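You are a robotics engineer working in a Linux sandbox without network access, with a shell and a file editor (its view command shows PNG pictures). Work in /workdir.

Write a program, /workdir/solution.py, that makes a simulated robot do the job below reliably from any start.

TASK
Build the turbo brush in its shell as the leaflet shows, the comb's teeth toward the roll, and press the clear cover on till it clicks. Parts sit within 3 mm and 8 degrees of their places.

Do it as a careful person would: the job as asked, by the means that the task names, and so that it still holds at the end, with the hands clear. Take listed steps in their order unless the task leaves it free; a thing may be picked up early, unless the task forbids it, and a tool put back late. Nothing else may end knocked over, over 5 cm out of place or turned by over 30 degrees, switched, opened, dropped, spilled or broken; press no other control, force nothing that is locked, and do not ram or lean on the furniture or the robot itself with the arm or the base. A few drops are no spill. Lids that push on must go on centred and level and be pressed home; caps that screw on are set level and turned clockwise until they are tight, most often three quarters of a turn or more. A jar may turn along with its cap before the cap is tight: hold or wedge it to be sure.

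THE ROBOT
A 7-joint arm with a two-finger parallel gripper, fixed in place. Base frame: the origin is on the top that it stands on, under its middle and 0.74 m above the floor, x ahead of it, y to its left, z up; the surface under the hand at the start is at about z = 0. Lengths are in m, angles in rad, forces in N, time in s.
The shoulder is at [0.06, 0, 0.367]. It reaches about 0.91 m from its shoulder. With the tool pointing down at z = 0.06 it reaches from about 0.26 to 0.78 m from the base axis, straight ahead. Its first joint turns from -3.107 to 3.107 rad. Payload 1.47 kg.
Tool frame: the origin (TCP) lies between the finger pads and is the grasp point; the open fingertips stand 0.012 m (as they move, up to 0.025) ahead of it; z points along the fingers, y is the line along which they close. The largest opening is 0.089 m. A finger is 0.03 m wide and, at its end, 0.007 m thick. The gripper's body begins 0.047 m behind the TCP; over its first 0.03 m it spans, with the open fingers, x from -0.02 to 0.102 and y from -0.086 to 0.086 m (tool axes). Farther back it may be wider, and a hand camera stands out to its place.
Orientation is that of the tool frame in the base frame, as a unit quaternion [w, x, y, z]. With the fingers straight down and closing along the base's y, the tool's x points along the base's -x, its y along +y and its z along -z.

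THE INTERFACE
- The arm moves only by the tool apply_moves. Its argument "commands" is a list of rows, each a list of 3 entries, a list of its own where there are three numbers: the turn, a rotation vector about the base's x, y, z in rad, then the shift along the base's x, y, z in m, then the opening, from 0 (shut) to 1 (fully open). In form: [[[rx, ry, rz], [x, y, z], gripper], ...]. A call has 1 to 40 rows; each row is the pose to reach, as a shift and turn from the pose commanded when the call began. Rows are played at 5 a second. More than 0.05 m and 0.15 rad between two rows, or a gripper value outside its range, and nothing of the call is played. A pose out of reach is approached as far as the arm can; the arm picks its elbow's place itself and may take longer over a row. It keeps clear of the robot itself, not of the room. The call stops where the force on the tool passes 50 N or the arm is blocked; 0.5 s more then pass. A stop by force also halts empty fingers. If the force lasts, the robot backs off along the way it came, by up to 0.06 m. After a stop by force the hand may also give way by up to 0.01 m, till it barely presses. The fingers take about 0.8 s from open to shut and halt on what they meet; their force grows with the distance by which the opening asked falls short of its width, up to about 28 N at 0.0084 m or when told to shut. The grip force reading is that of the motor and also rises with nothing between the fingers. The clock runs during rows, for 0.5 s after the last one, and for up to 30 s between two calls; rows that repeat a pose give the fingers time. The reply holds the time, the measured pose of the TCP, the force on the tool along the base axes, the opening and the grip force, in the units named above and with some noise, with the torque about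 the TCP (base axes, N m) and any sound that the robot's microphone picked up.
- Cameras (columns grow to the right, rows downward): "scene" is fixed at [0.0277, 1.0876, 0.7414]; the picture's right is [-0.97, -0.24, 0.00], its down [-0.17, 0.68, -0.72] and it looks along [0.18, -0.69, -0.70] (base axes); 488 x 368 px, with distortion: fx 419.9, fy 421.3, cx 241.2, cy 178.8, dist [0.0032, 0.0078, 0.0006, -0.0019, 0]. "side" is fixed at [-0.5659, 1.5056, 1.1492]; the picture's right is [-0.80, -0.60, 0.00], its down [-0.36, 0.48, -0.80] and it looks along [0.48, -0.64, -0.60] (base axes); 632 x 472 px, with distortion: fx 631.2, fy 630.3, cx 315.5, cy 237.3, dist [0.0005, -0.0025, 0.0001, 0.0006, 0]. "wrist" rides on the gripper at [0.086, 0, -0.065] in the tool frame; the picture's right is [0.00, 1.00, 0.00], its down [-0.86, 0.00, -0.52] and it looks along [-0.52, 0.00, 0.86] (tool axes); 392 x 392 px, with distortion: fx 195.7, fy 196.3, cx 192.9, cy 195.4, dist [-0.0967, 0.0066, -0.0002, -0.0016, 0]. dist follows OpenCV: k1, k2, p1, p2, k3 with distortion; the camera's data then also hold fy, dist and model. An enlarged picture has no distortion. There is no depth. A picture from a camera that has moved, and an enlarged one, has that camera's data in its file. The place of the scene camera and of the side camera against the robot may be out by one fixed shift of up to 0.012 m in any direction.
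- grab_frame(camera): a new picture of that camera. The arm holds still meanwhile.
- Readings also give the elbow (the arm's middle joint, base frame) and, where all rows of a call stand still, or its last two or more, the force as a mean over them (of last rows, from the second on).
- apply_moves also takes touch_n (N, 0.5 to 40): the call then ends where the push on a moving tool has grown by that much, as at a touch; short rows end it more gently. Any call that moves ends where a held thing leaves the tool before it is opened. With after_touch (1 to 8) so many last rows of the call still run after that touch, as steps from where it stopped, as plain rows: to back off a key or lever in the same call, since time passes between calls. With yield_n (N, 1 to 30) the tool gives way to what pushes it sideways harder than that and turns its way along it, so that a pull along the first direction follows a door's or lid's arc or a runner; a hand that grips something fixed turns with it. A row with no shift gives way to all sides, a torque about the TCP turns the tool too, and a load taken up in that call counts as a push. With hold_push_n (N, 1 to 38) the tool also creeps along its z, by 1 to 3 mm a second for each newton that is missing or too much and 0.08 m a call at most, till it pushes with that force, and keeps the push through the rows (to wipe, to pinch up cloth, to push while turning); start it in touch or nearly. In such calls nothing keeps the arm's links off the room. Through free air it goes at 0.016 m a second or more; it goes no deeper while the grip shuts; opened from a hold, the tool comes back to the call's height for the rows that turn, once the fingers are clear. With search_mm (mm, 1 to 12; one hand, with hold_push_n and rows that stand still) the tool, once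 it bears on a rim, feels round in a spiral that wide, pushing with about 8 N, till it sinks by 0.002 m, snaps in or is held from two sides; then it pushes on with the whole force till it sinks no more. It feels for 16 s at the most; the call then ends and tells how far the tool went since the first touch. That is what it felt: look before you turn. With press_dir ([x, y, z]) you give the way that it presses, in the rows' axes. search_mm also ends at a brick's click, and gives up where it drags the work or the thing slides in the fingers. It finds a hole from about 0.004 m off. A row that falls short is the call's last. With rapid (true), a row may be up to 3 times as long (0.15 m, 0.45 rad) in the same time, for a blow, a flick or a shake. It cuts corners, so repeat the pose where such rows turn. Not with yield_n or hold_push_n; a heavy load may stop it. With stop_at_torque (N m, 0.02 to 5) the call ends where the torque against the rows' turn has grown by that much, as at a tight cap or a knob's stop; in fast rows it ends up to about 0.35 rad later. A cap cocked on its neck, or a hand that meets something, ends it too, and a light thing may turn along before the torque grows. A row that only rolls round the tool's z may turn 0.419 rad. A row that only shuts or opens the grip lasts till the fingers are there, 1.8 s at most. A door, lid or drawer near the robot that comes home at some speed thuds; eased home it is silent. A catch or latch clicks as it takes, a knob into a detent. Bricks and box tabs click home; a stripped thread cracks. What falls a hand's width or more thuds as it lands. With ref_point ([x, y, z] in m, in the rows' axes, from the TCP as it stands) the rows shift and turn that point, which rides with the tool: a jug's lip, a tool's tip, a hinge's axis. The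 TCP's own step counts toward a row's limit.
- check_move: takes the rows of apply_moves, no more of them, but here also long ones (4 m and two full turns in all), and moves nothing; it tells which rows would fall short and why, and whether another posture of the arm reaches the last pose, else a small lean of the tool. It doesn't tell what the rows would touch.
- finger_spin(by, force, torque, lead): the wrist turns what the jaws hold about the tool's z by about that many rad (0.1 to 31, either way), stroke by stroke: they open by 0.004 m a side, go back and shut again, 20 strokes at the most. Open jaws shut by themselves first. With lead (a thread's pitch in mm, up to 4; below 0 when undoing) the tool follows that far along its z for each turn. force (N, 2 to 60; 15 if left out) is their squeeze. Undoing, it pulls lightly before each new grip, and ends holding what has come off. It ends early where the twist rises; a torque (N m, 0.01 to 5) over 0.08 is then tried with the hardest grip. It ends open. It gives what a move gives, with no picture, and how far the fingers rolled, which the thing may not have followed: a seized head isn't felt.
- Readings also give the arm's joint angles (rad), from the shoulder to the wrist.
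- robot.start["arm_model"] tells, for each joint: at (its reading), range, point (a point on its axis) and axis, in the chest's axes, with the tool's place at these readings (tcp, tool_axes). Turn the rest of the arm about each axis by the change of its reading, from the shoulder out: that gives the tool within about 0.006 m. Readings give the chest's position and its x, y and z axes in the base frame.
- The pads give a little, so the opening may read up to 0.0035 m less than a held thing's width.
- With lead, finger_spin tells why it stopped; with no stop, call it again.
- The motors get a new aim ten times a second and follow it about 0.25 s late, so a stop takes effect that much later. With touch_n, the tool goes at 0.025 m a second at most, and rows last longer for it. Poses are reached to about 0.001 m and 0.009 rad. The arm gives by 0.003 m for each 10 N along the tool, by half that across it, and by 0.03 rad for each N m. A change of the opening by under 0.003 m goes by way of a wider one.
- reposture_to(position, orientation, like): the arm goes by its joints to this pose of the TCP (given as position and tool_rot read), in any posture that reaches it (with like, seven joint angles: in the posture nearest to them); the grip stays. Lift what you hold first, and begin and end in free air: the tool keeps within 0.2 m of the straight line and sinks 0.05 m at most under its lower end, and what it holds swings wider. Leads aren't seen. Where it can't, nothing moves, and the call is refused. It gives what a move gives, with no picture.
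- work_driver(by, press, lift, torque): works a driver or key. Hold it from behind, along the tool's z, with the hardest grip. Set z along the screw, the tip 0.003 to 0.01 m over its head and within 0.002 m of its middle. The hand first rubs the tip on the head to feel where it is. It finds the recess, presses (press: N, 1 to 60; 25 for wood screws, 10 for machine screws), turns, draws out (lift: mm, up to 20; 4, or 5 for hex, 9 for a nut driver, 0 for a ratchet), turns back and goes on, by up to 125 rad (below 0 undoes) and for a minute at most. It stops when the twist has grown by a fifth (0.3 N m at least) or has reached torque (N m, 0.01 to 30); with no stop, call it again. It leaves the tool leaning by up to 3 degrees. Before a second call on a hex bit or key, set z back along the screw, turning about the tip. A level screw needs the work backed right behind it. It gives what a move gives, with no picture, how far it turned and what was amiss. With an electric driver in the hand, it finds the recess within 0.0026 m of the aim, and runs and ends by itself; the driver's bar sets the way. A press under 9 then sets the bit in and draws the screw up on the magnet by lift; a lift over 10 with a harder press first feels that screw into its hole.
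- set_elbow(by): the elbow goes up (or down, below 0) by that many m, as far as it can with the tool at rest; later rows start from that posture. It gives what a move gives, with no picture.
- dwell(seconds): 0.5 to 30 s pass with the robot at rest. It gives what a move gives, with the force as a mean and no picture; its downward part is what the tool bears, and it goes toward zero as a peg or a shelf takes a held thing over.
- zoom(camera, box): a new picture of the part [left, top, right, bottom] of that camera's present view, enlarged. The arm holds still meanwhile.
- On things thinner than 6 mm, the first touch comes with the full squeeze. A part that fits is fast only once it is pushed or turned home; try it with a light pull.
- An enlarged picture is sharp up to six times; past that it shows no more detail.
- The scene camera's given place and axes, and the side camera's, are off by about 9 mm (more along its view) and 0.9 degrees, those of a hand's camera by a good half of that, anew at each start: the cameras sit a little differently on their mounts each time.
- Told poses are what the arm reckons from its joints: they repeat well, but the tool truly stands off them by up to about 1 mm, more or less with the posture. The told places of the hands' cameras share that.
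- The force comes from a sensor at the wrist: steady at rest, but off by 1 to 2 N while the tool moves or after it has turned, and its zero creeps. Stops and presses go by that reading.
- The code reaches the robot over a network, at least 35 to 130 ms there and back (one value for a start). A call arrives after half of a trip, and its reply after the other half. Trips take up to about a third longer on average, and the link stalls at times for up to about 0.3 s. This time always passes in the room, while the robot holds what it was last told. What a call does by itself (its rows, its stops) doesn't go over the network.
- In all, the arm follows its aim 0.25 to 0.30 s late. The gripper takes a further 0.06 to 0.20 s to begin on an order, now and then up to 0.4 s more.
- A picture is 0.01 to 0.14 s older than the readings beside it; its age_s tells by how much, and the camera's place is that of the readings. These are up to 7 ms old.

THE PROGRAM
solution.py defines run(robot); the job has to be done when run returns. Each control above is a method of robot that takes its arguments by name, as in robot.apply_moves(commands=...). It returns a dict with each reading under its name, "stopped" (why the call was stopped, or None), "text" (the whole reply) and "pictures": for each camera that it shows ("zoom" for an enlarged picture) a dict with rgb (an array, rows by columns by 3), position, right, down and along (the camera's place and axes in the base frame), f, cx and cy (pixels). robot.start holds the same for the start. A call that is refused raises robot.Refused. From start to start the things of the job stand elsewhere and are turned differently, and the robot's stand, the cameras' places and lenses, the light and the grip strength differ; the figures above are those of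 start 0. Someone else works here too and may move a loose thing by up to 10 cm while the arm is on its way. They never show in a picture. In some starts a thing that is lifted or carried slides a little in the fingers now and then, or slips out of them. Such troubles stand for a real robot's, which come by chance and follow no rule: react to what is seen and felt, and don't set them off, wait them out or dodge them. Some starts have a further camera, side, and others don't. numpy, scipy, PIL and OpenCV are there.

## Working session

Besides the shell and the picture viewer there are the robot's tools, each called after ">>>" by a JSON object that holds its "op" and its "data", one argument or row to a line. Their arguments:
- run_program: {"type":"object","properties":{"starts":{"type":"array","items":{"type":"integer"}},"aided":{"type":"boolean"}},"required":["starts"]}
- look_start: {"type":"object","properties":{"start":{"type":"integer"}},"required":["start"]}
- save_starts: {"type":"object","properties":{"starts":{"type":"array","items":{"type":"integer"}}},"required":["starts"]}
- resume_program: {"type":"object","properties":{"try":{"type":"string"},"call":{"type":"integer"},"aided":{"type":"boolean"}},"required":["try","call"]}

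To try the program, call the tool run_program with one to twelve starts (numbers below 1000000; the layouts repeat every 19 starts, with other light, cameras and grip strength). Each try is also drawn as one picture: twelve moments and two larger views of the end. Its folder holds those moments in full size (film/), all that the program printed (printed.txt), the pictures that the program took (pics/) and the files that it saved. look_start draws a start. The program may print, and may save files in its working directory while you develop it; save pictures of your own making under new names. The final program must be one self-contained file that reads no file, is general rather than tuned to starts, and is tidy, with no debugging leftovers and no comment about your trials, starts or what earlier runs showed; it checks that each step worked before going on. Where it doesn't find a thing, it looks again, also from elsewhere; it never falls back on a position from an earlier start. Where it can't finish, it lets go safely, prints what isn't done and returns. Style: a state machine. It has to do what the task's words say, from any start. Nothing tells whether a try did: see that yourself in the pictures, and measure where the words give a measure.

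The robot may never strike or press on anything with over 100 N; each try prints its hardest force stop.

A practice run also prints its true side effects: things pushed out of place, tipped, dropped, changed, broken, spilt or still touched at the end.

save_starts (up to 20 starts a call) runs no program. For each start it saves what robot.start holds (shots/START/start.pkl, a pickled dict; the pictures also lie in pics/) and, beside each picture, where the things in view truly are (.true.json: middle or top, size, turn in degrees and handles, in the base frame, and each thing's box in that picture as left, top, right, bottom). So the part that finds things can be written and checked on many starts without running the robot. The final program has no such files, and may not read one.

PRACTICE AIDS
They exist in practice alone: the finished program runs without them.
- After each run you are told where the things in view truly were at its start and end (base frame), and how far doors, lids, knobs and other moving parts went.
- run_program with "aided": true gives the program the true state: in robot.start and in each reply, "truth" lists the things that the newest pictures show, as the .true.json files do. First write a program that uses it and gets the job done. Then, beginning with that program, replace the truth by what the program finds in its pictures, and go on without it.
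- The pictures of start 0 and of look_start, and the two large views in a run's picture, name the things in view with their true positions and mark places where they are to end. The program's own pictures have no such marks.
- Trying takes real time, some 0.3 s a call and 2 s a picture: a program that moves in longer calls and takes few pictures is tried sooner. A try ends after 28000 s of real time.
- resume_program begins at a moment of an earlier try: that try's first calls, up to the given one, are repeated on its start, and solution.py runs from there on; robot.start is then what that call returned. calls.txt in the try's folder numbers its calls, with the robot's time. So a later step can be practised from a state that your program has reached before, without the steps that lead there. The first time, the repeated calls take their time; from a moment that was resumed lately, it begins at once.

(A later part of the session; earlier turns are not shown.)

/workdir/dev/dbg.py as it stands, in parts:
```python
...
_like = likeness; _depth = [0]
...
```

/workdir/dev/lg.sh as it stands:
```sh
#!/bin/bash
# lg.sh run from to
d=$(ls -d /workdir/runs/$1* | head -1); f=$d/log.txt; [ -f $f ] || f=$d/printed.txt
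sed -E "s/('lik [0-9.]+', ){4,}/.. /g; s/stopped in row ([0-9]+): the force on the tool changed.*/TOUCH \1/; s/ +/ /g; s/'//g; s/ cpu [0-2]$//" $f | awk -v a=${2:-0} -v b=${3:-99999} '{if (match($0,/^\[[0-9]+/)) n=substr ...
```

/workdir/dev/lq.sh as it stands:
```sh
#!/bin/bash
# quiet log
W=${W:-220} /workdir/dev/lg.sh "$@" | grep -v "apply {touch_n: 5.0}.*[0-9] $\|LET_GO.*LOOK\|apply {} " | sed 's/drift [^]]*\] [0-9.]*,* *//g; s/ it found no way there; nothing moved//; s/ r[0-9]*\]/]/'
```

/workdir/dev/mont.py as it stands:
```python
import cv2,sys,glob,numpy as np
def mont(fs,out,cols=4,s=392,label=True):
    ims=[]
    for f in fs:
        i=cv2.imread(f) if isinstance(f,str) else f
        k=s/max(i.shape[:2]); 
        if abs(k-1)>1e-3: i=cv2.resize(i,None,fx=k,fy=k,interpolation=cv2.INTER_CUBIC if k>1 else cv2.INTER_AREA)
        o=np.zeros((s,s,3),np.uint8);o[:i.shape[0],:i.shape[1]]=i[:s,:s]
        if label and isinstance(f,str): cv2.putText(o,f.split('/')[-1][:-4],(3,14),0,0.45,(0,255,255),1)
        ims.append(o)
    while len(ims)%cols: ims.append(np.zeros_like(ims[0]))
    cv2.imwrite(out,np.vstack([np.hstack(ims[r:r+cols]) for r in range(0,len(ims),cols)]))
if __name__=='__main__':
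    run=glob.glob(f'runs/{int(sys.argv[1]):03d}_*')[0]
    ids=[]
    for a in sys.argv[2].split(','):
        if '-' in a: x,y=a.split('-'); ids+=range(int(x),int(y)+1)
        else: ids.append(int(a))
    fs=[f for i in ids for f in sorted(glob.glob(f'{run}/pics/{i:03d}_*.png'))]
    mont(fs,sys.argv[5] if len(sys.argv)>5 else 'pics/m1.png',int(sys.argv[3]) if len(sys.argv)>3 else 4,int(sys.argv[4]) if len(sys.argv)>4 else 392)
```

View /workdir/pics/m1.png

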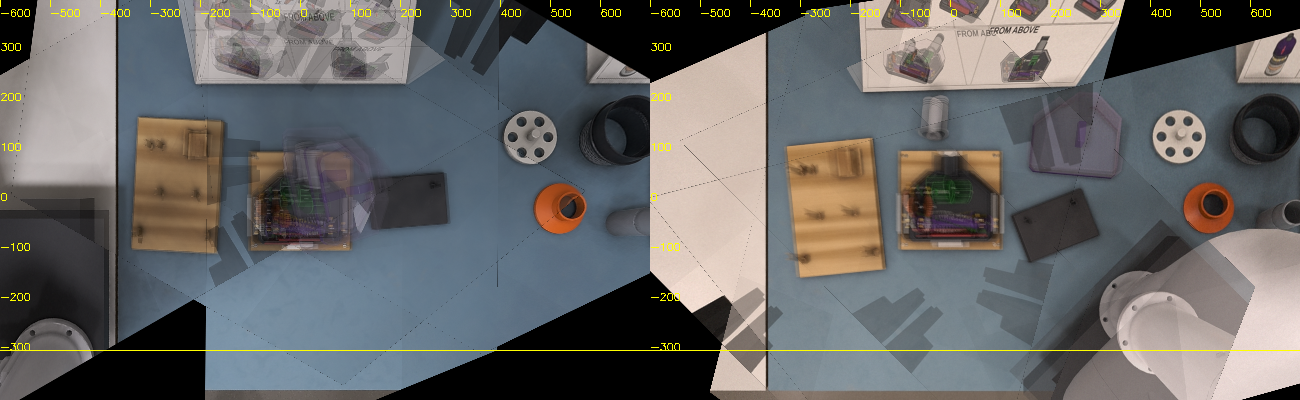

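```bash
cd /workdir/dev; python -c "
from mont import mont
mont([f'/workdir/runs/042_start15/o769_{k}_like.jpg' for k in (196,197,198)]+[f'/workdir/runs/042_start15/o575_{k}_like.jpg' for k in (138,139,140)],'/workdir/pics/m1.png',3,620)"; cat src/30_vision.py
```

```text
# ---------------------------------------------------------------------------------------------
# Fitting models to pictures
# ---------------------------------------------------------------------------------------------

# How far off a pose may be: three shifts in mm and three turns in degrees.
ANYWHERE, ON_LEVEL, IN_HAND = (10, 10, 10, 15, 15, 15), (10, 10, 0.02, 0.02, 0.02, 10), (0.6, 0.3, 1.2, 0.5, 1.5, 0.5)
PADS = shift(z=19)
NEUTRAL = np.array([0.17, -0.1])
# log(red / green), log(blue / green) and log brightness against the table's, then their spreads:
# along the way from neutral to that tint, across it, and in brightness.
PALETTE = {'table': (0.0, 0.0, -0.1, 0.04, 0.025, 0.5), 'clear': (0.15, 0.04, -0.1, 0.03, 0.035, 0.35),
           'dark': (0.15, -0.06, -0.7, 0.035, 0.035, 0.4), 'grey': (0.155, -0.07, 0.22, 0.02, 0.02, 0.3),
           'white': (0.19, -0.135, 0.4, 0.025, 0.025, 0.45), 'wood': (0.37, -0.43, -0.05, 0.08, 0.035, 0.45),
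           'brass': (0.36, -0.76, -0.35, 0.22, 0.08, 0.5), 'orange': (0.82, -0.85, -0.55, 0.25, 0.16, 0.5),
           'red': (1.05, -0.11, -0.8, 0.28, 0.07, 0.5), 'purple': (0.5, 0.5, -0.55, 0.22, 0.08, 0.5),
           'green': (-0.48, -0.76, -0.9, 0.28, 0.2, 0.55)}


class Optics:
    """What is known of the hand camera: how it sits off its told place, and the table's colour in it."""

    def __init__(self):
        self.error, self.table = np.eye(4), None


class View:
    """An undistorted picture, the camera that took it, and the hand as it stood then."""

    def __init__(self, picture, optics, tool=None, hand=None):
        self.image = picture['rgb'].astype(np.float32)
        self.size = np.array(self.image.shape[1::-1])
        self.focal, self.middle = picture['f'], np.array([picture['cx'], picture['cy']])
        self.told = told_camera(picture)
        self.optics, self.tool, self.hands = optics, tool, [hand] * (hand is not None)

    @property
    def camera(self):
        return self.told @ self.optics.error

    def colours(self):
        """For each colour of the palette, how likely each pixel is to show it, from 0 to 255."""
        logs = np.log((cv2.GaussianBlur(self.image, (0, 0), 1.0) + 8) / (self.optics.table + 8).astype(np.float32))
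        red, blue, light = logs[..., 0] - logs[..., 1], logs[..., 2] - logs[..., 1], logs.mean(2)
        odds = {}
        for name, (mean_red, mean_blue, mean_light, along, across, shade) in PALETTE.items():
            cos, sin = unit(np.array([mean_red, mean_blue]) - NEUTRAL).tolist()
            r, b = red - mean_red, blue - mean_blue
            misfit = ((cos * r + sin * b) / along) ** 2 + ((cos * b - sin * r) / across) ** 2 + ((light - mean_light) / shade) ** 2
            odds[name] = (1 + misfit / 8) ** -5.5 / (along * across) ** 0.5
        total = sum(odds.values()) + 0.02
        return {name: (255 * odds[name] / total).astype(np.uint8) for name in odds}

    def open_pixels(self, bodies):
        """1 for the pixels that neither the hand nor one of the bodies covers, else 0."""
        mask = np.ones(self.image.shape[:2], np.uint8)
        for body in bodies + self.hands:
            model = body.model
            for solid, colour in [(model.corners, model.main_colour)] if model.spins else zip(model.solids, model.colours):
                pixels, depth = self.project(carry(body.pose_in(self), solid))
                if colour != 'clear' and depth.max() > 20:
                    cv2.fillConvexPoly(mask, cv2.convexHull(np.clip(pixels, -3e4, 3e4).astype(np.int32)), 0)
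        return cv2.erode(mask, np.ones((5, 5), np.uint8))

    def project(self, points):
        local = carry(inverse(self.camera), points)
        depth = np.maximum(local[..., 2], 1.0)
        return local[..., :2] / depth[..., None] * self.focal + self.middle, depth

    def on_level(self, pixels, height):
        """Where the rays through the pixels meet a level plane."""
        camera = self.camera
        rays = (np.asarray(pixels) - self.middle) / self.focal @ camera[:3, :2].T + camera[:3, 2]
        return camera[:3, 3] + rays * (height - camera[2, 3]) / np.minimum(rays[..., 2:], -1e-3)

    def sees(self, points, bodies, margin=3):
        """Which points lie in the picture with neither the hand nor one of the bodies in front."""
        pixels, _ = self.project(points)
        seen = np.all((pixels > margin) & (pixels < self.size - 1 - margin), axis=1)
        for body in bodies + self.hands:
            if seen.any():
                back = inverse(body.pose_in(self))
                seen[seen] = ~body.model.hides(carry(back, points[seen]), carry(back, self.camera[:3, 3]))
        return seen

    def edges_of(self, body, others):
        """The body's visible edge points, their pixels, the picture's normals there, and mm per pixel."""
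        pose = body.pose_in(self)
        outline = body.model.outline(carry(inverse(pose), self.camera[:3, 3]))
        points, along = carry(pose, outline[:, 0]), outline[:, 1] @ pose[:3, :3].T
        seen = self.sees(points, [body] + others)
        points, along = points[seen], along[seen]
        pixels, depth = self.project(points)
        tangent = unit(self.project(points + 0.1 * along)[0] - pixels)
        return points, pixels, tangent[:, ::-1] * [1, -1], depth / self.focal

    def edges_near(self, pixels, normals, span):
        """The four clearest edges on a line across each pixel: their offsets and clearness, 0 to 1."""
        steps = np.arange(-span, span + 1)
        line = pixels[:, None] + steps[:, None] * normals[:, None]
        sideways = 1.5 * normals[:, None, ::-1] * [1, -1]
        profile = sum(sample(self.image, line + k * sideways) for k in (-1, 0, 1)) / 3
        slope = np.linalg.norm(gaussian_filter1d(profile, 1.0, axis=1, order=1, mode='nearest'), axis=2)
        before, here, after = slope[:, :-2], slope[:, 1:-1], slope[:, 2:]
        contrast = np.where((here > before) & (here >= after), here / np.sqrt(profile[:, 1:-1].mean(2) + 20), 0)
        offsets = steps[1:-1] + (after - before) / np.maximum(4 * here - 2 * (before + after), 1e-6)
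        best = np.argsort(-contrast, axis=1)[:, :4]
        contrast = np.take_along_axis(contrast, best, 1)
        clearness = contrast ** 4 / (contrast ** 4 + 0.25 ** 4) * np.minimum(0.5 + contrast / 3, 1)
        return np.where(contrast > 0, np.take_along_axis(offsets, best, 1), 0), clearness


def told_camera(picture):
    pose = shift(*1000 * np.array(picture['position']))
    axes = np.array([picture['right'], picture['down'], picture['along']]).T
    pose[:3, :3] = Rotation.from_matrix(axes).as_matrix()
    return pose


def stitch(pictures):
    """One picture out of overlapping enlargements that were taken from the same place."""
    spans = np.array([(np.array([(0, 0), np.subtract(p['rgb'].shape[1::-1], 1)]) - (p['cx'], p['cy'])) / p['f'] for p in pictures])
    low, high = spans[:, 0].min(0), spans[:, 1].max(0)
    low = np.where(spans[:, 0] < low + 0.35, spans[:, 0], -np.inf).max(0)
    high = np.where(spans[:, 1] > high - 0.35, spans[:, 1], np.inf).min(0)
    focal = 0.9 * max(picture['f'] for picture in pictures)
    rgb = np.zeros((*((high - low) * focal).astype(int)[::-1], 3), np.uint8)
    for picture, span in sorted(zip(pictures, spans), key=lambda pair: pair[0]['f']):
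        scale = np.c_[np.eye(2) * focal / picture['f'], (span[0] - low) * focal]
        cv2.warpAffine(picture['rgb'], scale, rgb.shape[1::-1], rgb, cv2.INTER_CUBIC, cv2.BORDER_TRANSPARENT)
    return {**pictures[0], 'rgb': rgb, 'f': focal, 'cx': -low[0] * focal, 'cy': -low[1] * focal}


def table_colour(views):
    """The colour of the table, which is the bluest large area in the pictures."""
    colours = np.vstack([cv2.resize(view.image, None, fx=0.1, fy=0.1, interpolation=cv2.INTER_AREA).reshape(-1, 3) for view in views])
    colours = colours[colours.min(1) > 30]
    tints = np.log((colours[:, [0, 2]] + 8) / (colours[:, [1]] + 8))
    chosen = np.argsort(tints[:, 1] - tints[:, 0])[int(0.85 * len(tints)):]
    for _ in range(4):
        chosen = np.linalg.norm(tints - np.median(tints[chosen], axis=0), axis=1) < 0.06
    return np.exp(np.insert(np.median(tints[chosen], axis=0), 1, 0)) * (np.median(colours[chosen, 1]) + 8) - 8


def sample(image, pixels, border=cv2.BORDER_REPLICATE):
    return cv2.remap(image, pixels.astype(np.float32), None, cv2.INTER_LINEAR, borderMode=border)


def edge_terms(view, body, others, reach):
    """For each visible edge point: how it moves across its edge with the body's pose and with the
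    camera's, the picture's edges within reach (all in mm), their clearness and the blur."""
    points, pixels, normals, scale = view.edges_of(body, others)
    if len(points) < 4:
        return None
    offsets, clearness = view.edges_near(pixels, normals, int(np.clip(reach / np.median(scale), 2, 50)) + 2)
    camera = view.camera
    local = carry(inverse(camera), points)
    across = np.c_[normals, -(normals * local[:, :2]).sum(1) / local[:, 2]]
    to_body = inverse(body.pose_in(view)) @ camera
    by_body = across @ to_body[:3, :3].T
    rates = np.c_[by_body, np.cross(carry(to_body, local), by_body), -across, -np.cross(local, across)]
    return rates, offsets * scale[:, None], clearness, np.hypot(0.2, 0.6 * scale)


def firmness(doubt, body=None):
    """The weight that holds a pose where it is. A doubt is about the body's own axes, or those of the pads that hold it."""
    weights = np.diag(np.r_[doubt[:3], np.radians(doubt[3:])] ** -2.0)
    if body and body.held:
        pose = inverse(PADS) @ body.pose
        axes = pose[:3, :3]
        rates = np.block([[axes, np.cross(pose[:3, 3], axes.T).T], [0 * axes, axes]])
        weights = rates.T @ weights @ rates
    weights[3, 3] += 1e8 * bool(body and body.model.spins)
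    return weights


def refine(bodies, views, others, reach, doubt, camera_doubt=None):
    """Moves the bodies till their edges lie on those of the pictures. With camera_doubt the camera's error is fitted too."""
    count = 6 * len(bodies)
    stiffness = block_diag(*[firmness(doubt, body) for body in bodies], firmness(camera_doubt or (1e-6,) * 6))
    total = np.zeros(count + 6)
    for width in np.geomspace(reach, 0.5, int(np.log2(reach / 0.5) * 1.3) + 2):
        rows = []
        for view, (index, body) in itertools.product(views, enumerate(bodies)):
            terms = edge_terms(view, body, [other for other in [*bodies, *others] if other is not body], width * 1.5)
            if terms:
                rates = np.zeros((len(terms[0]), count + 6))
                rates[:, 6 * index:6 * index + 6], rates[:, count:] = terms[0][:, :6], terms[0][:, 6:]
                rows.append((rates, *terms[1:], np.full(len(rates), body.model.step / 8)))
        if not rows:
            return
        rates, offsets, clearness, blur, share = (np.concatenate(column) for column in zip(*rows))
        step = np.zeros(count + 6)
        for spread in np.geomspace(width / 1.5, width / 4, 6):
            sigma = np.hypot(spread, blur)
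            match = clearness * np.exp(-0.5 * ((offsets - (rates @ step)[:, None]) / sigma[:, None]) ** 2)
            match *= (share / sigma ** 2 / (match.sum(1) + 0.25))[:, None]
            step = np.linalg.solve((rates.T * match.sum(1)) @ rates + stiffness, rates.T @ (match * offsets).sum(1) - stiffness @ total)
        total += step
        for index, body in enumerate(bodies):
            body.pose = body.pose @ twist(step[6 * index:6 * index + 6])
        if camera_doubt:
            views[0].optics.error = views[0].optics.error @ twist(step[count:])


def drift_of(landmark, view, others):
    """The small move that takes a body from where it is known to be to where this picture shows it."""
    seen = Body(landmark.model, landmark.pose)
    refine([seen], [view], [other for other in others if other is not landmark], 2.0, (0.7, 0.7, 0.4, 0.1, 0.1, 0.2))
    return seen.pose @ inverse(landmark.pose)


def edge_hits(body, views, others):
    """For each visible edge point of the body, how well the pictures bear it out, from 0 to 1."""
    hits = [np.empty(0)]
    for view in views:
        terms = edge_terms(view, body, [other for other in others if other is not body], 1.0)
        if terms:
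            _, offsets, clearness, blur = terms
            hits.append((clearness * np.exp(-0.5 * (offsets / (1.5 * blur[:, None])) ** 2)).max(1))
    return np.concatenate(hits)


def edge_support(body, views, others=()):
    """The share of the body's visible edges that the pictures bear out."""
    hits = edge_hits(body, views, others)
    return float(hits.sum() / (len(hits) + body.model.sharp.sum() // 25 + 5) / body.model.contrast)


def colour_support(body, views, others=()):
    """The share of the body's visible faces of its main colour that the pictures show in that colour."""
    model, hits, weights = body.model, [0.0], [5.0]
    skin = thinned(model.skin[model.skin_colour == model.main_colour], 400)
    for view in views:
        pose = body.pose_in(view)
        points = carry(pose, skin[:, 0])
        facing = (unit(view.camera[:3, 3] - points) * (skin[:, 1] @ pose[:3, :3].T)).sum(1)
        seen = (facing > 0.2) & view.sees(points, [body] + [other for other in others if other is not body])
        if seen.any():
            hits += list(sample(view.colours[model.main_colour], view.project(points[None, seen])[0])[0] / 255)
            weights += list(facing[seen])
    return float(np.average(hits, weights=weights))


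def likeness(body, views, others=()):
    return edge_support(body, views, others) * min(1.0, colour_support(body, views, others) / 0.6)


def evidence(body, views, others):
    """A measure to choose between poses of one thing: unlike likeness, it grows with each edge that a pose explains."""
    return (edge_hits(body, views, others) - 0.35 * body.model.contrast).sum() * colour_support(body, views, others)


def colour_peaks(model, beliefs, middle, radius, heights):
    """Points where several views agree on a patch of the model's main colour, the best first."""
    size = 0.8 * np.ptp(model.skin[model.skin_colour == model.main_colour, 0], axis=0).max()
    cell = max(2.0, size / 12)
    steps = np.arange(-radius, radius, cell)
    grid = np.stack(np.meshgrid(heights, middle[1] + steps, middle[0] + steps, indexing='ij')[::-1], -1)
    total, count = np.zeros(grid.shape[:3], np.float32), np.full(grid.shape[:3], 0.3, np.float32)
    for view, belief in beliefs:
        for level, points in enumerate(grid):
            shown = sample(belief[model.main_colour], view.project(points)[0], cv2.BORDER_CONSTANT)
            total[level] += (shown + 0.5) * (shown != 0)
            count[level] += shown != 0
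    near, far = (np.array([cv2.GaussianBlur(level, (0, 0), blur * size / cell) for level in total / count]) for blur in (0.3, 0.9))
    strength, level = (near - far).max(0), (near - far).argmax(0)
    rows, columns = np.nonzero((strength == cv2.dilate(strength, np.ones((13, 13)))) & (strength > max(0.04, 0.25 * strength.max())))
    order = np.argsort(-strength[rows, columns])
    return grid[level[rows, columns], rows, columns][order]


def colour_fit(model, poses, beliefs, steps, level):
    """Shifts and turns each pose till the model covers most of its own colours; gives the best first."""
    chosen = thinned(np.flatnonzero(np.isin(model.skin_colour, list(PALETTE)) & (model.skin[:, 1, 2] > (-0.5 if level else -2))), 260)
    skin, colours = model.skin[chosen].astype(np.float32), model.skin_colour[chosen]
    lowest = -(model.corners @ poses[:, 2, :3].T).min(0)
    for step in steps:
        points, normals = (skin[:, k] @ poses[:, :3, :3].transpose(0, 2, 1) for k in (0, 1))
        ways = np.stack([*np.eye(3)[:, None, None] + 0 * points, np.cross((0, 0, 1 / model.radius), points)], 1)
        points = points + poses[:, None, :3, 3]
        trials = points[:, None] + step * np.concatenate([ways, -ways, 0 * ways[:, :1]], 1)
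        scores = np.zeros((len(poses), 9))
        for view, belief in beliefs:
            facing = np.maximum((unit(view.camera[:3, 3] - points) * normals).sum(2), 0)
            pixels = view.project(trials)[0].reshape(-1, len(skin), 2)
            for colour in set(colours):
                shown = sample(belief[colour], pixels[:, colours == colour], cv2.BORDER_CONSTANT)
                scores += (shown.reshape(*scores.shape, -1) * facing[:, None, colours == colour]).sum(2)
        ahead, back, here = scores[:, :4], scores[:, 4:8], scores[:, 8:]
        moves = step * np.clip((ahead - back) / np.maximum(4 * here - 2 * (ahead + back), 1e-3), -1, 1) * (1, 1, not level, 1)
        poses[:, :3, 3] += moves[:, :3]
        poses[:, :3, :3] = Rotation.from_rotvec(moves[:, 3:] * (0, 0, 1 / model.radius)).as_matrix() @ poses[:, :3, :3]
        poses[:, 2, 3] = np.maximum(poses[:, 2, 3], lowest)
    return poses[np.argsort(-scores.max(1))]


def settle(body, views, others, doubt=ANYWHERE, reach=4.0):
    """Refines the body's pose. Teeth, ribs and bristles fit in several places, so it tries those too."""
    others = [other for other in others if other is not body]
    refine([body], views, others, reach, doubt)
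    pivot = shift(*body.model.centre)
    jolts = [(shift(side * step), 1.5) for step in (1.7, 3.4, 5) for side in (1, -1)]
    jolts += [(pivot @ turn(axis, side * 7) @ inverse(pivot), 3.0) for axis in 'xyz' for side in (1, -1)
              if doubt[3 + 'xyz'.index(axis)] > 1 and not (axis == 'x' and body.model.spins)]
    best, untried = evidence(body, views, others), list(jolts)
    while untried:
        jolt, reach = untried.pop(0)
        trial = Body(body.model, body.pose @ jolt)
        refine([trial], views, others, reach, doubt)
        score = evidence(trial, views, others)
        if score > best + 0.03 * abs(best) + 0.5:
            body.pose, best, untried = trial.pose, score, list(jolts)
    return body


def settle_any_way_round(body, views, others, doubt=ANYWHERE):
    """The body settled, or the same turned end for end or upside down if the pictures speak for that."""
    model = body.model
    pivot = shift(*(0, 0, 15) if model is COMB else model.patch)
    flip = pivot @ turn('y' if model is BLOCK else 'z', 180) @ inverse(pivot)
    best = evidence(settle(body, views, others, doubt), views, others)
    for _ in range(3):
        twin = settle(Body(model, body.pose @ flip), views, others, doubt)
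        score = evidence(twin, views, others)
        if score < best + 0.03 * abs(best):
            break
        body, best = twin, score
    return body


def search(model, rests, views, middle, radius, known, hiding, level=False):
    """The likeliest body of that model near middle, and its likeness.

    rests are the ways in which it may lie, known the other bodies, and hiding those of them whose
    pixels tell nothing of it. A level body stands flat on the table."""
    beliefs = []
    for view in views:
        mask = view.open_pixels(hiding).astype(np.float32)
        beliefs.append((view, {colour: (view.colours[colour] / np.float32(255) - 0.5) * mask
                               for colour in set(model.colours) & set(PALETTE)}))
    stride, doubt, found = min(model.radius / 3, 16), ON_LEVEL if level else ANYWHERE, []

    def weigh(pose):
        body = Body(model, pose)
        refine([body], views, known, max(5.0, model.radius / 10), np.minimum(doubt, (10, 10, 10, *0.5 + 15 * np.abs(pose[2, :3]))))
        return body, likeness(body, views, known) * (body.corners[:, 2].min() > -12)

    for peak in colour_peaks(model, beliefs, middle, radius, [model.patch[2]] if level else [6, 18, 30, 42])[:5]:
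        poses = np.array([turn('z', yaw) @ rest for rest in rests for yaw in range(0, 360, 20)])
        poses[:, :3, 3] = peak - poses[:, :3, :3] @ model.patch
        seeing, distinct = [pair for pair in beliefs if pair[0].sees(peak[None], [], -60)[0]], []
        for pose in colour_fit(model, poses, seeing, [stride] * (6 if level else 3) + [stride / 2] * 2, level):
            if len(distinct) < 2 * len(rests) and all(model.apart(pose, other)[1] > 25 or abs(pose[2, 0] - other[2, 0]) > 0.1
                                                      for other in distinct):
                distinct.append(pose)
        poses = colour_fit(model, np.array(distinct), seeing, np.geomspace(stride, 1, 8), level)
        if colour_support(Body(model, poses[0]), views, known) > 0.3:
            found += map(weigh, poses)
    if not found:
        return None, 0.0
    best = settle_any_way_round(max(found, key=lambda pair: pair[1])[0], views, known, doubt)
    return best, likeness(best, views, known)


def locate(expected, rests, views, others):
    """The body as close pictures show it, at or near the place where it is expected."""
    body = settle_any_way_round(expected, views, others)
    if views and likeness(body, views, others) < 0.6:
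        found, _ = search(body.model, rests, views, body.middle, 50, others, [])
        body = max(filter(None, (body, found)), key=lambda option: evidence(option, views, others))
    return body
```

View /workdir/pics/m1.png

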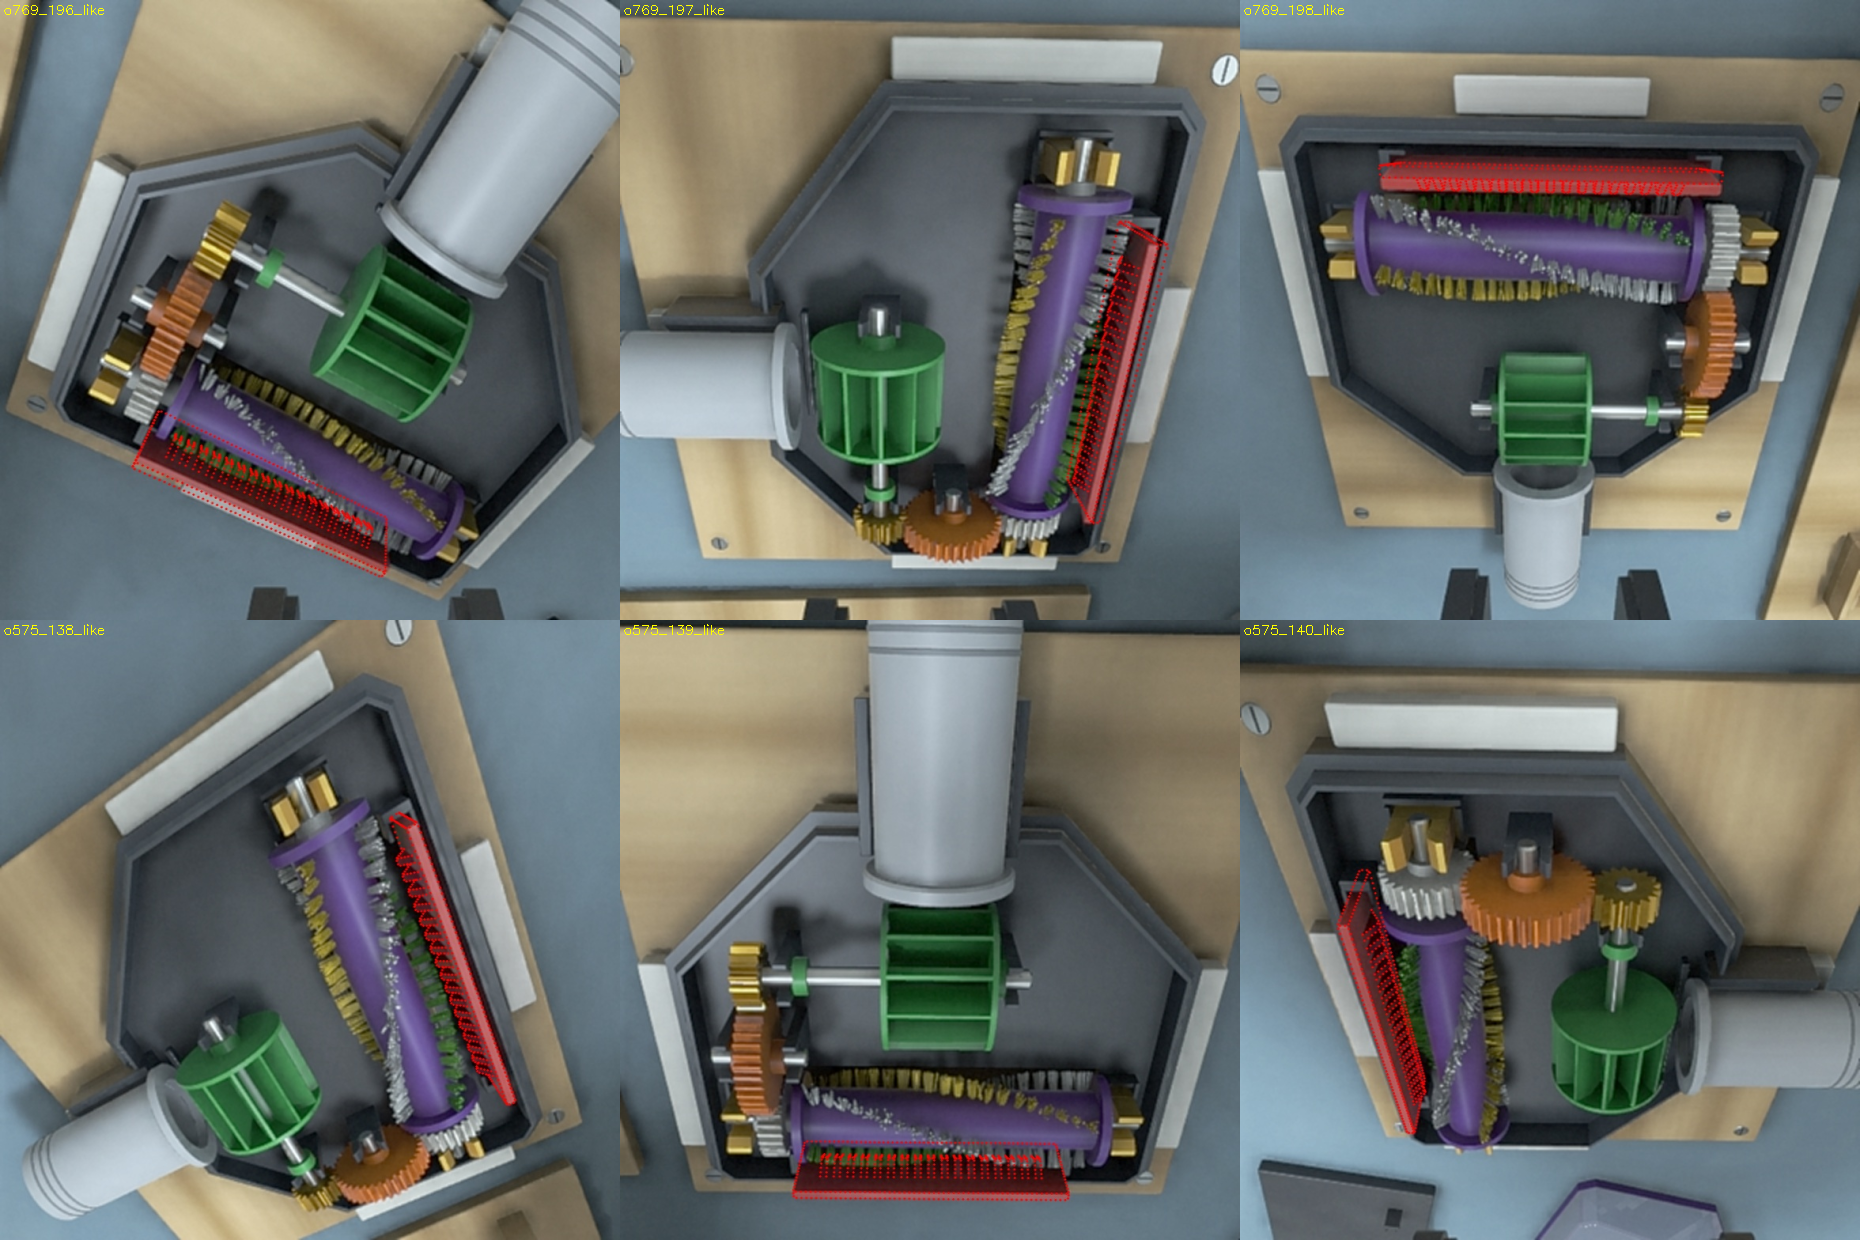

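```bash
cd /workdir/dev; W=190 ./lq.sh 042_start17 225 700 | grep -v "REVIEW\|RECOVER" | cut -c1-190 | head -90
```

```text
[231 t304] SURVEY comb comb [174. -56. 11.] roll [-210. -49. 35.] gear [-257. 118. 32.] rbine [-213. 30. 35.] neck [-356. 172. 30.] cover [268. 65. -1.] boards [array([ 259., -105.]), a
[254 t356] LOOK comb [154.7 -77.71 13.15 -97.93 27.46 -34.57] off seat [165.2 107.4] [loc 0.66, loc 0.63] -> PLAN cpu 4
[260 t356] PLAN comb cost 3.6 w 30.2 seat False grip [ -7.67 -25.05 15. ] lean 12 15 to [-11. -4. 44.] -> PICK cpu 37
[270 t404] PICK comb gap 30.0 [edge 0.80, edge 0.80] -> CARRY
[274 t408] CARRY comb [hand 0.70 [-0.6 -0.8 0.4 0.6 -0.2 0.1]] -> SET_DOWN
[277 t409] apply {touch_n: 2.5} [-18.7 12.46 67.52] F [ 0. -0. 0.4] T [ 0.01 -0.03 -0.01] 30.0 TOUCH 13
[277 t412] SET_DOWN comb [hand 0.73 [ 0.1 -0.2 -0.1 0.3 0.1 -0. ], ] -> LET_GO
[286 t422] LOOK comb [-10.71 -3.94 44.38 -89.77 -0.25 -0.06] off seat [80.1 89.8] [loc 0.86] -> PLAN
[292 t422] PLAN comb cost 5.5 w 6.6 seat False grip [ -0. -10.31 44.27] lean 62 0 to [132. 160. -0.] -> PICK cpu 31
[295 t458] !! PICK: the hand fell short (out of reach) [gap 13.9 q [-0.22 0.79 0.03 1.93 -0.19 1.49 -1.63]]
[305 t474] LOOK comb [-10.78 -4.02 44.37 -89.98 -0.13 -0.14] off seat [80. 90.] [loc 0.79] -> PLAN
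[311 t474] PLAN comb cost 5.6 w 6.6 seat False grip [ -0. -10.31 44.27] lean 62 0 to [132. 160. -0.] -> PICK cpu 33
[320 t520] PICK comb gap 2.6 [edge 0.81, edge 0.81] -> CARRY
[326 t530] CARRY comb [hand 0.67 [-0.2 -0.4 -0.9 -0.5 -0.1 -0.5]] -> SET_DOWN
[329 t531] apply {touch_n: 2.5} [133.37 160.87 48.12] F [ 0.4 -0.3 0.2] T [ 0.02 0.05 -0. ] 2.6 TOUCH 14
[329 t534] SET_DOWN comb [hand 0.76 [-0.1 -0.2 -0.2 -0.1 -0. -0. ]] -> LET_GO
[352 t570] LOOK comb [132.2 159.26 0.04 -0.19 0.07 101.26] off seat [261.1 101.3] [loc 0.79] -> PLAN
[358 t570] PLAN comb cost 4.5 w 3.0 seat True grip [35.57 0. 46.97] lean 10 10 to [ 0. -69. 13.] -> PICK cpu 11
[367 t598] PICK comb gap 3.3 [edge 0.81, edge 0.81] -> CARRY
[372 t607] CARRY comb [hand 0.79 [ 0.1 -0.9 -0.4 0.2 -1.6 -0.1]] -> SET_DOWN
[376 t610] apply {touch_n: 3} [ 34.44 -67.44 77.41] F [0. 0.1 0.5] T [ 0.01 -0.04 0.01] 3.3 TOUCH 8
[377 t612] apply {touch_n: 3} [ 34.34 -67.54 77.41] F [ 0.1 -0.1 0.9] T [ 0.01 -0.02 -0. ] 2.6 TOUCH 2
[378 t614] SET_DOWN comb [hand 0.81 [ 0.1 -0.3 -0.3 0.1 0.1 0.3], ] -> SET_DOWN
[382 t616] apply {touch_n: 3} [ 34.33 -67.04 75.61] F [ 0.1 -0.2 -0.2] T [ 0.01 0.01 -0.01] 2.6 
[383 t618] apply {touch_n: 2} [ 33.33 -66.64 75.31] F [0.3 0. 0.1] T [ 0.01 -0.06 -0. ] 2.6 TOUCH 4
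[384 t620] apply {touch_n: 3} [ 38.31 -66.92 66.5 ] F [-0.1 -0. -0.1] T [-0.01 -0. 0.01] 2.6 
[385 t623] apply {touch_n: 3} [ 38.31 -66.92 66.4 ] F [ 0.1 -0.1 0.4] T [-0. 0.02 -0.01] 2.6 TOUCH 2
[386 t625] SET_DOWN comb [hand 0.70 [-0.3 -0.2 0.6 -0.1 -1. -0.1], ] -> SET_DOWN
[390 t628] apply {touch_n: 3} [ 33.04 -66.95 76.02] F [0.9 0.1 0.1] T [-0. 0.03 0.01] 2.6 
[391 t630] apply {touch_n: 2} [ 32.94 -67.25 76.22] F [ 1.2 0.2 -0. ] T [-0.03 -0.04 0.01] 2.6 TOUCH 4
[392 t632] apply {touch_n: 3} [ 37.91 -67.12 66.2 ] F [-0.1 -0.2 0.3] T [-0.01 -0.02 0. ] 2.6 
[393 t635] apply {touch_n: 3} [ 37.91 -67.22 66.2 ] F [0.2 0. 0.6] T [-0.02 0.03 0.01] 2.6 TOUCH 2
[394 t638] SET_DOWN comb [hand 0.69 [-0.1 -0.1 0.1 0.2 0.3 -0. ], ] -> SET_DOWN
[398 t640] apply {touch_n: 3} [ 35.04 -66.94 77.81] F [-0.3 -0.1 0.6] T [ 0.01 -0.05 -0. ] 2.6 TOUCH 8
[399 t642] apply {touch_n: 3} [ 35.14 -66.94 77.81] F [ 0.1 -0.1 0.6] T [ 0.02 0. -0. ] 2.6 TOUCH 2
[399 t643] !! SET_DOWN: the comb does not go in [hand 0.70 [ 0. 0. -0. -0.4 -0.2 0.1], gap 2.6 q [-0.86 0.3 -0.16 2.63 -2.81 -0.34 0.23]]
[405 t650] refused reposture_to [-0.71 0.09 -0.25 2.58 -2.96 -0.58 0.43] [-0.7 0.19 -0.12 2.38 -1.41 0.08 -1.05] [ 204. -150. 149.] [ 439.71 -329.16
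[406 t650] follow every row is in reach
[409 t654] refused reposture_to [ 0.11 0.46 -0.98 2.12 -2.24 -0.29 -0.02] [-0.67 0.3 0. 2.18 0.13 0.75 -2.54] [ 440. -330. 188.] [ 430.41 -275.28 15
[410 t654] follow every row is in reach
[415 t662] refused reposture_to [-0.13 0.99 -0.98 1.54 -2.24 -1.22 0.05] [-0.67 0.33 0. 2.19 0.13 0.73 -2.54] [ 431. -276. 155.] [ 423.49 -270.14 13
[416 t662] follow every row is in reach
[417 t665] !! CARRY: the arm did not arrive (stopped in row 11: the held thing left the tool; the commanded pose is now the measured one) [hand 0.70 [ 0.1 0.1 0.1 0. -0.3 -0.1], gap 0.0
[454 t691] SURVEY comb comb [200. 197. 2.] roll [-212. -50. 33.] gear [-259. 120. 34.] rbine [-214. 30. 33.] neck [-364. 178. 20.] cover [266. 67. 0.] boards [array([ 258., -107.]), ar
[480 t753] LOOK comb [ 197.76 198.04 3.95 -0.79 -126.28 -128.03] off seat [343.5 90.8] [loc 0.67, loc 0.50] -> PLAN cpu 8
[486 t753] PLAN comb cost 0.0 w 0.0 seat False grip [ 0.17 32.59 15.4 ] lean 0 0 to [154. 146. 4.] -> DRAG
[488 t763] repos {} [198.44 213.27 109.68] F [-0. 0.5 -0.5] T [-0.08 -0. 0.01] 0.0 
[490 t767] apply {touch_n: 3} [197.93 213.03 32.08] F [0.2 0.2 0.6] T [-0.03 0.02 0.01] 0.0 TOUCH 26
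[492 t773] apply {touch_n: 12} [154.82 160.57 30.46] F [ 0.1 -0.3 0.2] T [ 0.03 0.02 -0.01] 0.0 
[493 t779] apply {touch_n: 15} [154.91 160.84 60.76] F [-0.1 -0.1 -0.3] T [ 0.02 -0.03 0.01] 0.0 
[494 t781] apply {touch_n: 15} [155.44 160.21 108.86] F [0.3 0.1 0.4] T [-0.01 0.05 0. ] 0.0 
[494 t784] DRAG comb -> LOOK
[506 t806] LOOK comb [197.45 194.74 1.37 0.23 125.66 128.54] off seat [340.8 91.3] [loc 0.63, loc 0.64] -> PLAN cpu 8
[512 t806] PLAN comb cost 0.0 w 0.0 seat False grip [-0.12 32.51 15.67] lean 0 0 to [159. 149. 1.] -> DRAG cpu 3
[514 t813] repos {} [197.95 209.47 109.28] F [0.3 0.1 0.1] T [-0. 0.05 0. ] 0.0 
[516 t820] apply {touch_n: 3} [197.74 210.33 32.28] F [0.2 0.7 0.5] T [-0.03 0.01 -0.01] 0.0 TOUCH 25
[518 t826] apply {touch_n: 12} [159.31 163.78 30.65] F [ 0. -0.1 0.1] T [ 0.01 0. -0. ] 0.0 
[519 t831] apply {touch_n: 15} [159.1 162.96 60.55] F [-0. 0. -0.1] T [ 0. -0. 0.01] 0.0 
[520 t833] apply {touch_n: 15} [159.44 162.32 109.25] F [-0.2 0.2 -0.2] T [-0.01 -0.04 -0. ] 0.0 
[520 t836] DRAG comb -> LOOK
[532 t857] LOOK comb [ 193.98 190.22 1.32 -0.59 -125.62 -128.83] off seat [335.1 91.4] [loc 0.67, loc 0.60] -> PLAN cpu 12
[538 t857] PLAN comb cost 6.2 w 30.2 seat False grip [-8.06 27.75 15. ] lean 15 15 to [-11. -4. 44.] -> PICK cpu 55
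[545 t901] apply {touch_n: 2} [201.95 204.75 28.77] F [-0.3 -0.1 0.7] T [-0.02 -0.03 0. ] 41.6 TOUCH 4
[547 t904] apply {touch_n: 12} [201.22 204.73 54.67] F [0. 0. 0.] T [ 0. -0.02 -0. ] 0.0 stopped in row 7: the held thing left the tool; the commanded pose is 
[547 t906] !! PICK: the comb has slipped out [edge 0.81, edge 0.81, gap 0.0 q [-0.73 0.68 0.01 1.92 0.3 0.72 -2.53]]
[585 t930] SURVEY comb comb [194. 188. 4.] roll [-210. -50. 34.] gear [-258. 120. 33.] rbine [-213. 30. 34.] neck [-363. 178. 20.] cover [268. 66. -2.] boards [array([ 258., -106.]), a
[602 t975] LOOK comb [192.34 191.22 1.85 1.85 127.65 126.38] off seat [335.2 89.4] [loc 0.68] -> PLAN cpu 3
[608 t975] PLAN comb cost 0.1 w 0.0 seat False grip [ 0.21 32.64 14.67] lean 0 0 to [151. 142. 2.] -> DRAG cpu 3
[610 t981] repos {} [192.57 205.85 109.39] F [-0.1 -0.3 -0.1] T [ 0.03 -0.01 -0.05] 0.0 
[612 t989] apply {touch_n: 3} [192.85 207.01 32.29] F [-0.1 -0.2 0.4] T [0.01 0.01 0.01] 0.0 TOUCH 24
[614 t996] apply {touch_n: 12} [151.54 156.75 30.67] F [-0.1 -0.3 0. ] T [ 0.04 -0.02 -0.01] 0.0 
[615 t1001] apply {touch_n: 15} [151.53 156.23 60.77] F [-0.1 0.2 0.1] T [-0.02 -0.02 0. ] 0.0 
[616 t1003] apply {touch_n: 15} [151.66 155.69 108.97] F [-0.1 -0.2 -0.1] T [ 0.03 -0.01 -0. ] 0.0 
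[616 t1006] DRAG comb -> LOOK
[628 t1030] LOOK comb [193.07 189.34 1.32 1.35 125.44 127.85] off seat [334.1 91.1] [loc 0.64, loc 0.59] -> PLAN cpu 14
[634 t1030] PLAN comb cost 5.6 w 30.2 seat False grip [ 6.94 27.75 15. ] lean 15 15 to [-11. -4. 44.] -> PICK cpu 63
[641 t1072] apply {touch_n: 2} [187.15 204.49 29.21] F [-0.7 -0.2 0.5] T [-0.02 -0.03 -0.01] 40.9 TOUCH 5
[644 t1080] PICK comb gap 30.0 [edge 0.50, edge 0.50] -> CARRY
[648 t1084] CARRY comb [hand 0.69 [ 0.2 -0.5 0.4 -0.2 -0.2 -1.5]] -> SET_DOWN
[651 t1085] apply {touch_n: 2.5} [-19.89 12.35 71.53] F [-0.1 -0.1 -0.1] T [ 0.01 -0.03 -0.01] 30.0 TOUCH 15
[651 t1089] SET_DOWN comb [hand 0.65 [ 0.5 -0. -0.4 -0. 0.6 -0. ], ] -> LET_GO
[660 t1100] LOOK comb [-13.99 -5.03 43.08 0.79 125.88 127.91] off seat [80.1 90.9] [loc 0.79] -> PLAN
[666 t1100] PLAN comb cost 6.7 w 6.6 seat False grip [18. 10.31 44.27] lean 61 0 to [132. 160. -0.] -> PICK cpu 39
[669 t1133] apply {touch_n: 5.0} [-28.32 76.51 78.4 ] F [ 0. -0.5 -0.6] T [-0.07 0.01 0. ] 13.9 stopped in row 6: the arm was blocked (hand on something outside); the 
[669 t1136] !! PICK: the hand fell short (stopped in row 6: the arm was blocked (hand on something outside); the commanded pose is now the measured one) [gap 13.9 q [-0.18 0.75 0.01 1.
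[679 t1152] LOOK comb [-13.97 -5.06 43.08 0.88 125.86 127.78] off seat [80. 90.9] [loc 0.76] -> PLAN cpu 3
[685 t1152] PLAN comb cost 6.7 w 6.6 seat False grip [18. 10.31 44.27] lean 61 0 to [132. 160. -0.] -> PICK cpu 44
[694 t1197] PICK comb gap 2.6 [edge 0.81, edge 0.81] -> CARRY
[700 t1206] CARRY comb [hand 0.82 [-0.1 -0.7 -0.6 -0.3 -0.2 -0.1]] -> SET_DOWN
```

```bash
cd /workdir/dev; cat x4.py; cat devlib.py | head -70; ls ../runs/042_start17/film | head -20; grep -n "^669\|^ *669\|^ *295" ../runs/042_start17/calls.txt | cut -c1-300
```

```text
from replay import *
from t_plan import desc,plan_out
def job_at(name,call):
    R=Replay(name); sc=R.scene(call); j=Job(FakeRobot(R.n%19)); j.arm=R.arm; j.scene=sc; j.cover=sc.parts[-1]; return j
if __name__=='__main__':
  for call in map(int,sys.argv[2:]):
    j=job_at(sys.argv[1],call); sc=j.scene; part=j.part; S=inverse(sc.shell.pose); part.body=rested(part.body)
    print(call,[(S@p)[:2,3].round() for p in sc.bare_spots(part)],plan_out(j)[1],flush=True)
import glob,json,pickle,sys,time
for f in sorted(glob.glob('/workdir/dev/src/*.py')): exec(compile(open(f).read(),f,'exec'))
from mont import mont
np.set_printoptions(suppress=True,precision=2,linewidth=200)
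MOUNT=shift(86.3,0,-65); MOUNT[:3,:3]=np.array([[0,1,0],[-0.8559,0,-0.5172],[-0.5172,0,0.8559]]).T
MOUNT[:3,:3]=Rotation.from_matrix(MOUNT[:3,:3]).as_matrix()
def rundir(run): return glob.glob(f'/workdir/runs/{run:03d}_*')[0] if isinstance(run,int) else f'/workdir/runs/{run[0]:03d}_start{run[1]}'
def surveyrun(n): return (15 if n==5 else 16 if n<10 else 17,n)
def zooms(run): return [int(f.split('/')[-1].split('_')[0]) for f in sorted(glob.glob(rundir(run)+'/pics/*zoom.png'))]
def pic(run,i):
    f=glob.glob(f'{rundir(run)}/pics/{i:03d}_*.png')[0]
    j=json.load(open(f[:-4]+'.json')); j['rgb']=cv2.imread(f)[...,::-1].copy(); return j
def optics(err):
    if isinstance(err,Optics): return err
    o=Optics(); o.error=err; return o
def mkview(run,i,err,hand=None):
    p=pic(run,i); v=View(p,optics(err),told_camera(p)@inverse(MOUNT),hand); v.i=i; return v
def draw(view,bodies,others=(),k=2,gamma=0.6,col=None):
    im=(255*(view.image[...,::-1]/255)**gamma).astype(np.uint8); im=cv2.resize(im,None,fx=k,fy=k,interpolation=cv2.INTER_CUBIC)
    for n,b in enumerate(bodies):
        _,px,_,_=view.edges_of(b,[o for o in [*bodies,*others] if o is not b])
        for u,v in (px+0.5)*k-0.5: cv2.circle(im,(int(round(u*16)),int(round(v*16))),12,col or [(0,0,255),(0,255,0),(255,0,255),(0,255,255),(255,255,0)][n%5],-1,cv2.LINE_AA,4)
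    return im
def fit_shape(fn,P,step,sets,fixed=(),iters=(1.0,0.7,0.5,0.4,0.3),sig=1.0,free_cam=False,verbose=True):
    """sets: list of (pose, held, views, others). fits the parameters P and the poses"""
    P=dict(P); names=[k for k in P if k not in fixed]; poses=[s[0].copy() for s in sets]; P0=dict(P)
    errs=[]
    for s in sets:
        if not any(s[2][0].camera_error is e for e in errs): errs.append(s[2][0].camera_error)
    for width in iters:
        m=Model(step,**fn(**P)); V=m.corners
        dV=np.stack([(np.vstack([s for ss in fn(**{**P,k:P[k]+0.01}).values() for s in ss])-V)/0.01 for k in names],-1)
        # express each edge point by two corners of one solid
        E=m.edges; D=np.zeros((len(E),3,len(names))); done=np.zeros(len(E),bool); o=0
        for s in m.solids:
            rel=s[None]-E[:,None,0]; t=(rel*E[:,None,1]).sum(2); on=np.linalg.norm(rel-t[...,None]*E[:,None,1],axis=2)<1e-5
            sup=((rel*E[:,None,2]).sum(2).max(1)<1e-3)&((rel*E[:,None,3]).sum(2).max(1)<1e-3)
            ta=np.where(on&(t<0),t,-1e9); tb=np.where(on&(t>0),t,1e9); a=ta.argmax(1); b=tb.argmin(1); ta=ta.max(1); tb=tb.min(1)
            ok=(ta>-1e8)&(tb<1e8)&~done&sup; w=(tb/(tb-ta))[:,None,None]
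            D[ok]=(w*dV[o+a]+(1-w)*dV[o+b])[ok]; done|=ok; o+=len(s)
        from scipy.spatial import cKDTree
        tree=cKDTree(E[:,0]); n=len(names); N=n+6*len(sets)+6*len(errs); rows=[]
        for si,(s,pose) in enumerate(zip(sets,poses)):
            b=Body(m,pose,s[1]); ei=[e is s[2][0].camera_error for e in errs].index(True)
            for v in s[2]:
                t=edge_terms(v,b,list(s[3]),width*1.5)
                if not t: continue
                pts=carry(inverse(b.pose_in(v)),v.edges_of(b,list(s[3]))[0]); idx=tree.query(pts)[1]
                R=np.zeros((len(pts),N)); R[:,:n]=np.einsum('ni,nik->nk',t[0][:,:3],D[idx]); R[:,n+6*si:n+6*si+6]=t[0][:,:6]
                k=n+6*len(sets)+6*ei; R[:,k:k+6]=t[0][:,6:]
                rows.append((R,*t[1:]))
        R,off,cl,blur=(np.concatenate(c) for c in zip(*rows))
        stiff=np.r_[np.full(n,sig**-2),np.tile([.01,.01,.01,30,30,30],len(sets)),np.tile([.05,.05,.05,3e3,3e3,3e3] if free_cam else [1e9]*3+[1e14]*3,len(errs))]
        x=np.zeros(N); tot=np.zeros(N); tot[:n]=[P[k]-P0[k] for k in names]
        for spread in np.geomspace(width/1.5,width/4,8):
            sg=np.hypot(spread,blur*0.8); M=cl*np.exp(-0.5*((off-(R@x)[:,None])/sg[:,None])**2); M*=(step/8/sg**2/(M.sum(1)+0.25))[:,None]
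            H=(R.T*M.sum(1))@R+np.diag(stiff); x=np.linalg.solve(H,R.T@(M*off).sum(1)-stiff*tot)
        for k,d in zip(names,x): P[k]+=d
        poses=[p@twist(x[n+6*i:n+6*i+6]) for i,p in enumerate(poses)]
        for i,e in enumerate(errs): e[:]=e@twist(x[n+6*len(sets)+6*i:][:6])
    sd=np.sqrt(np.diag(np.linalg.inv(H)))
    if verbose: print(', '.join(f'{k}={P[k]:.2f}(±{s:.2f},{P[k]-P0[k]:+.1f})' for k,s in zip(names,sd)))
    return P,poses
def truth(n):
    T={}
    for cam in ('scene','side','wrist'):
        for t in json.load(open(f'/workdir/shots/{n%19}/pics/000_{cam}.true.json'))['things']: T[(t['name'],tuple(t['centre']))]=t
    return list(T.values())
def start(n): return pickle.load(open(f'/workdir/shots/{n}/start.pkl','rb'))
def startview(n,cam):
00_0s.png
01_40s.png
02_137s.png
03_192s.png
04_274s.png
05_406s.png
06_691s.png
07_954s.png
08_1189s.png
09_1393s.png
10_1715s.png
11_1995s.png
295:295 458.5 s apply_moves
669:669 1142.2 s reposture_to
```

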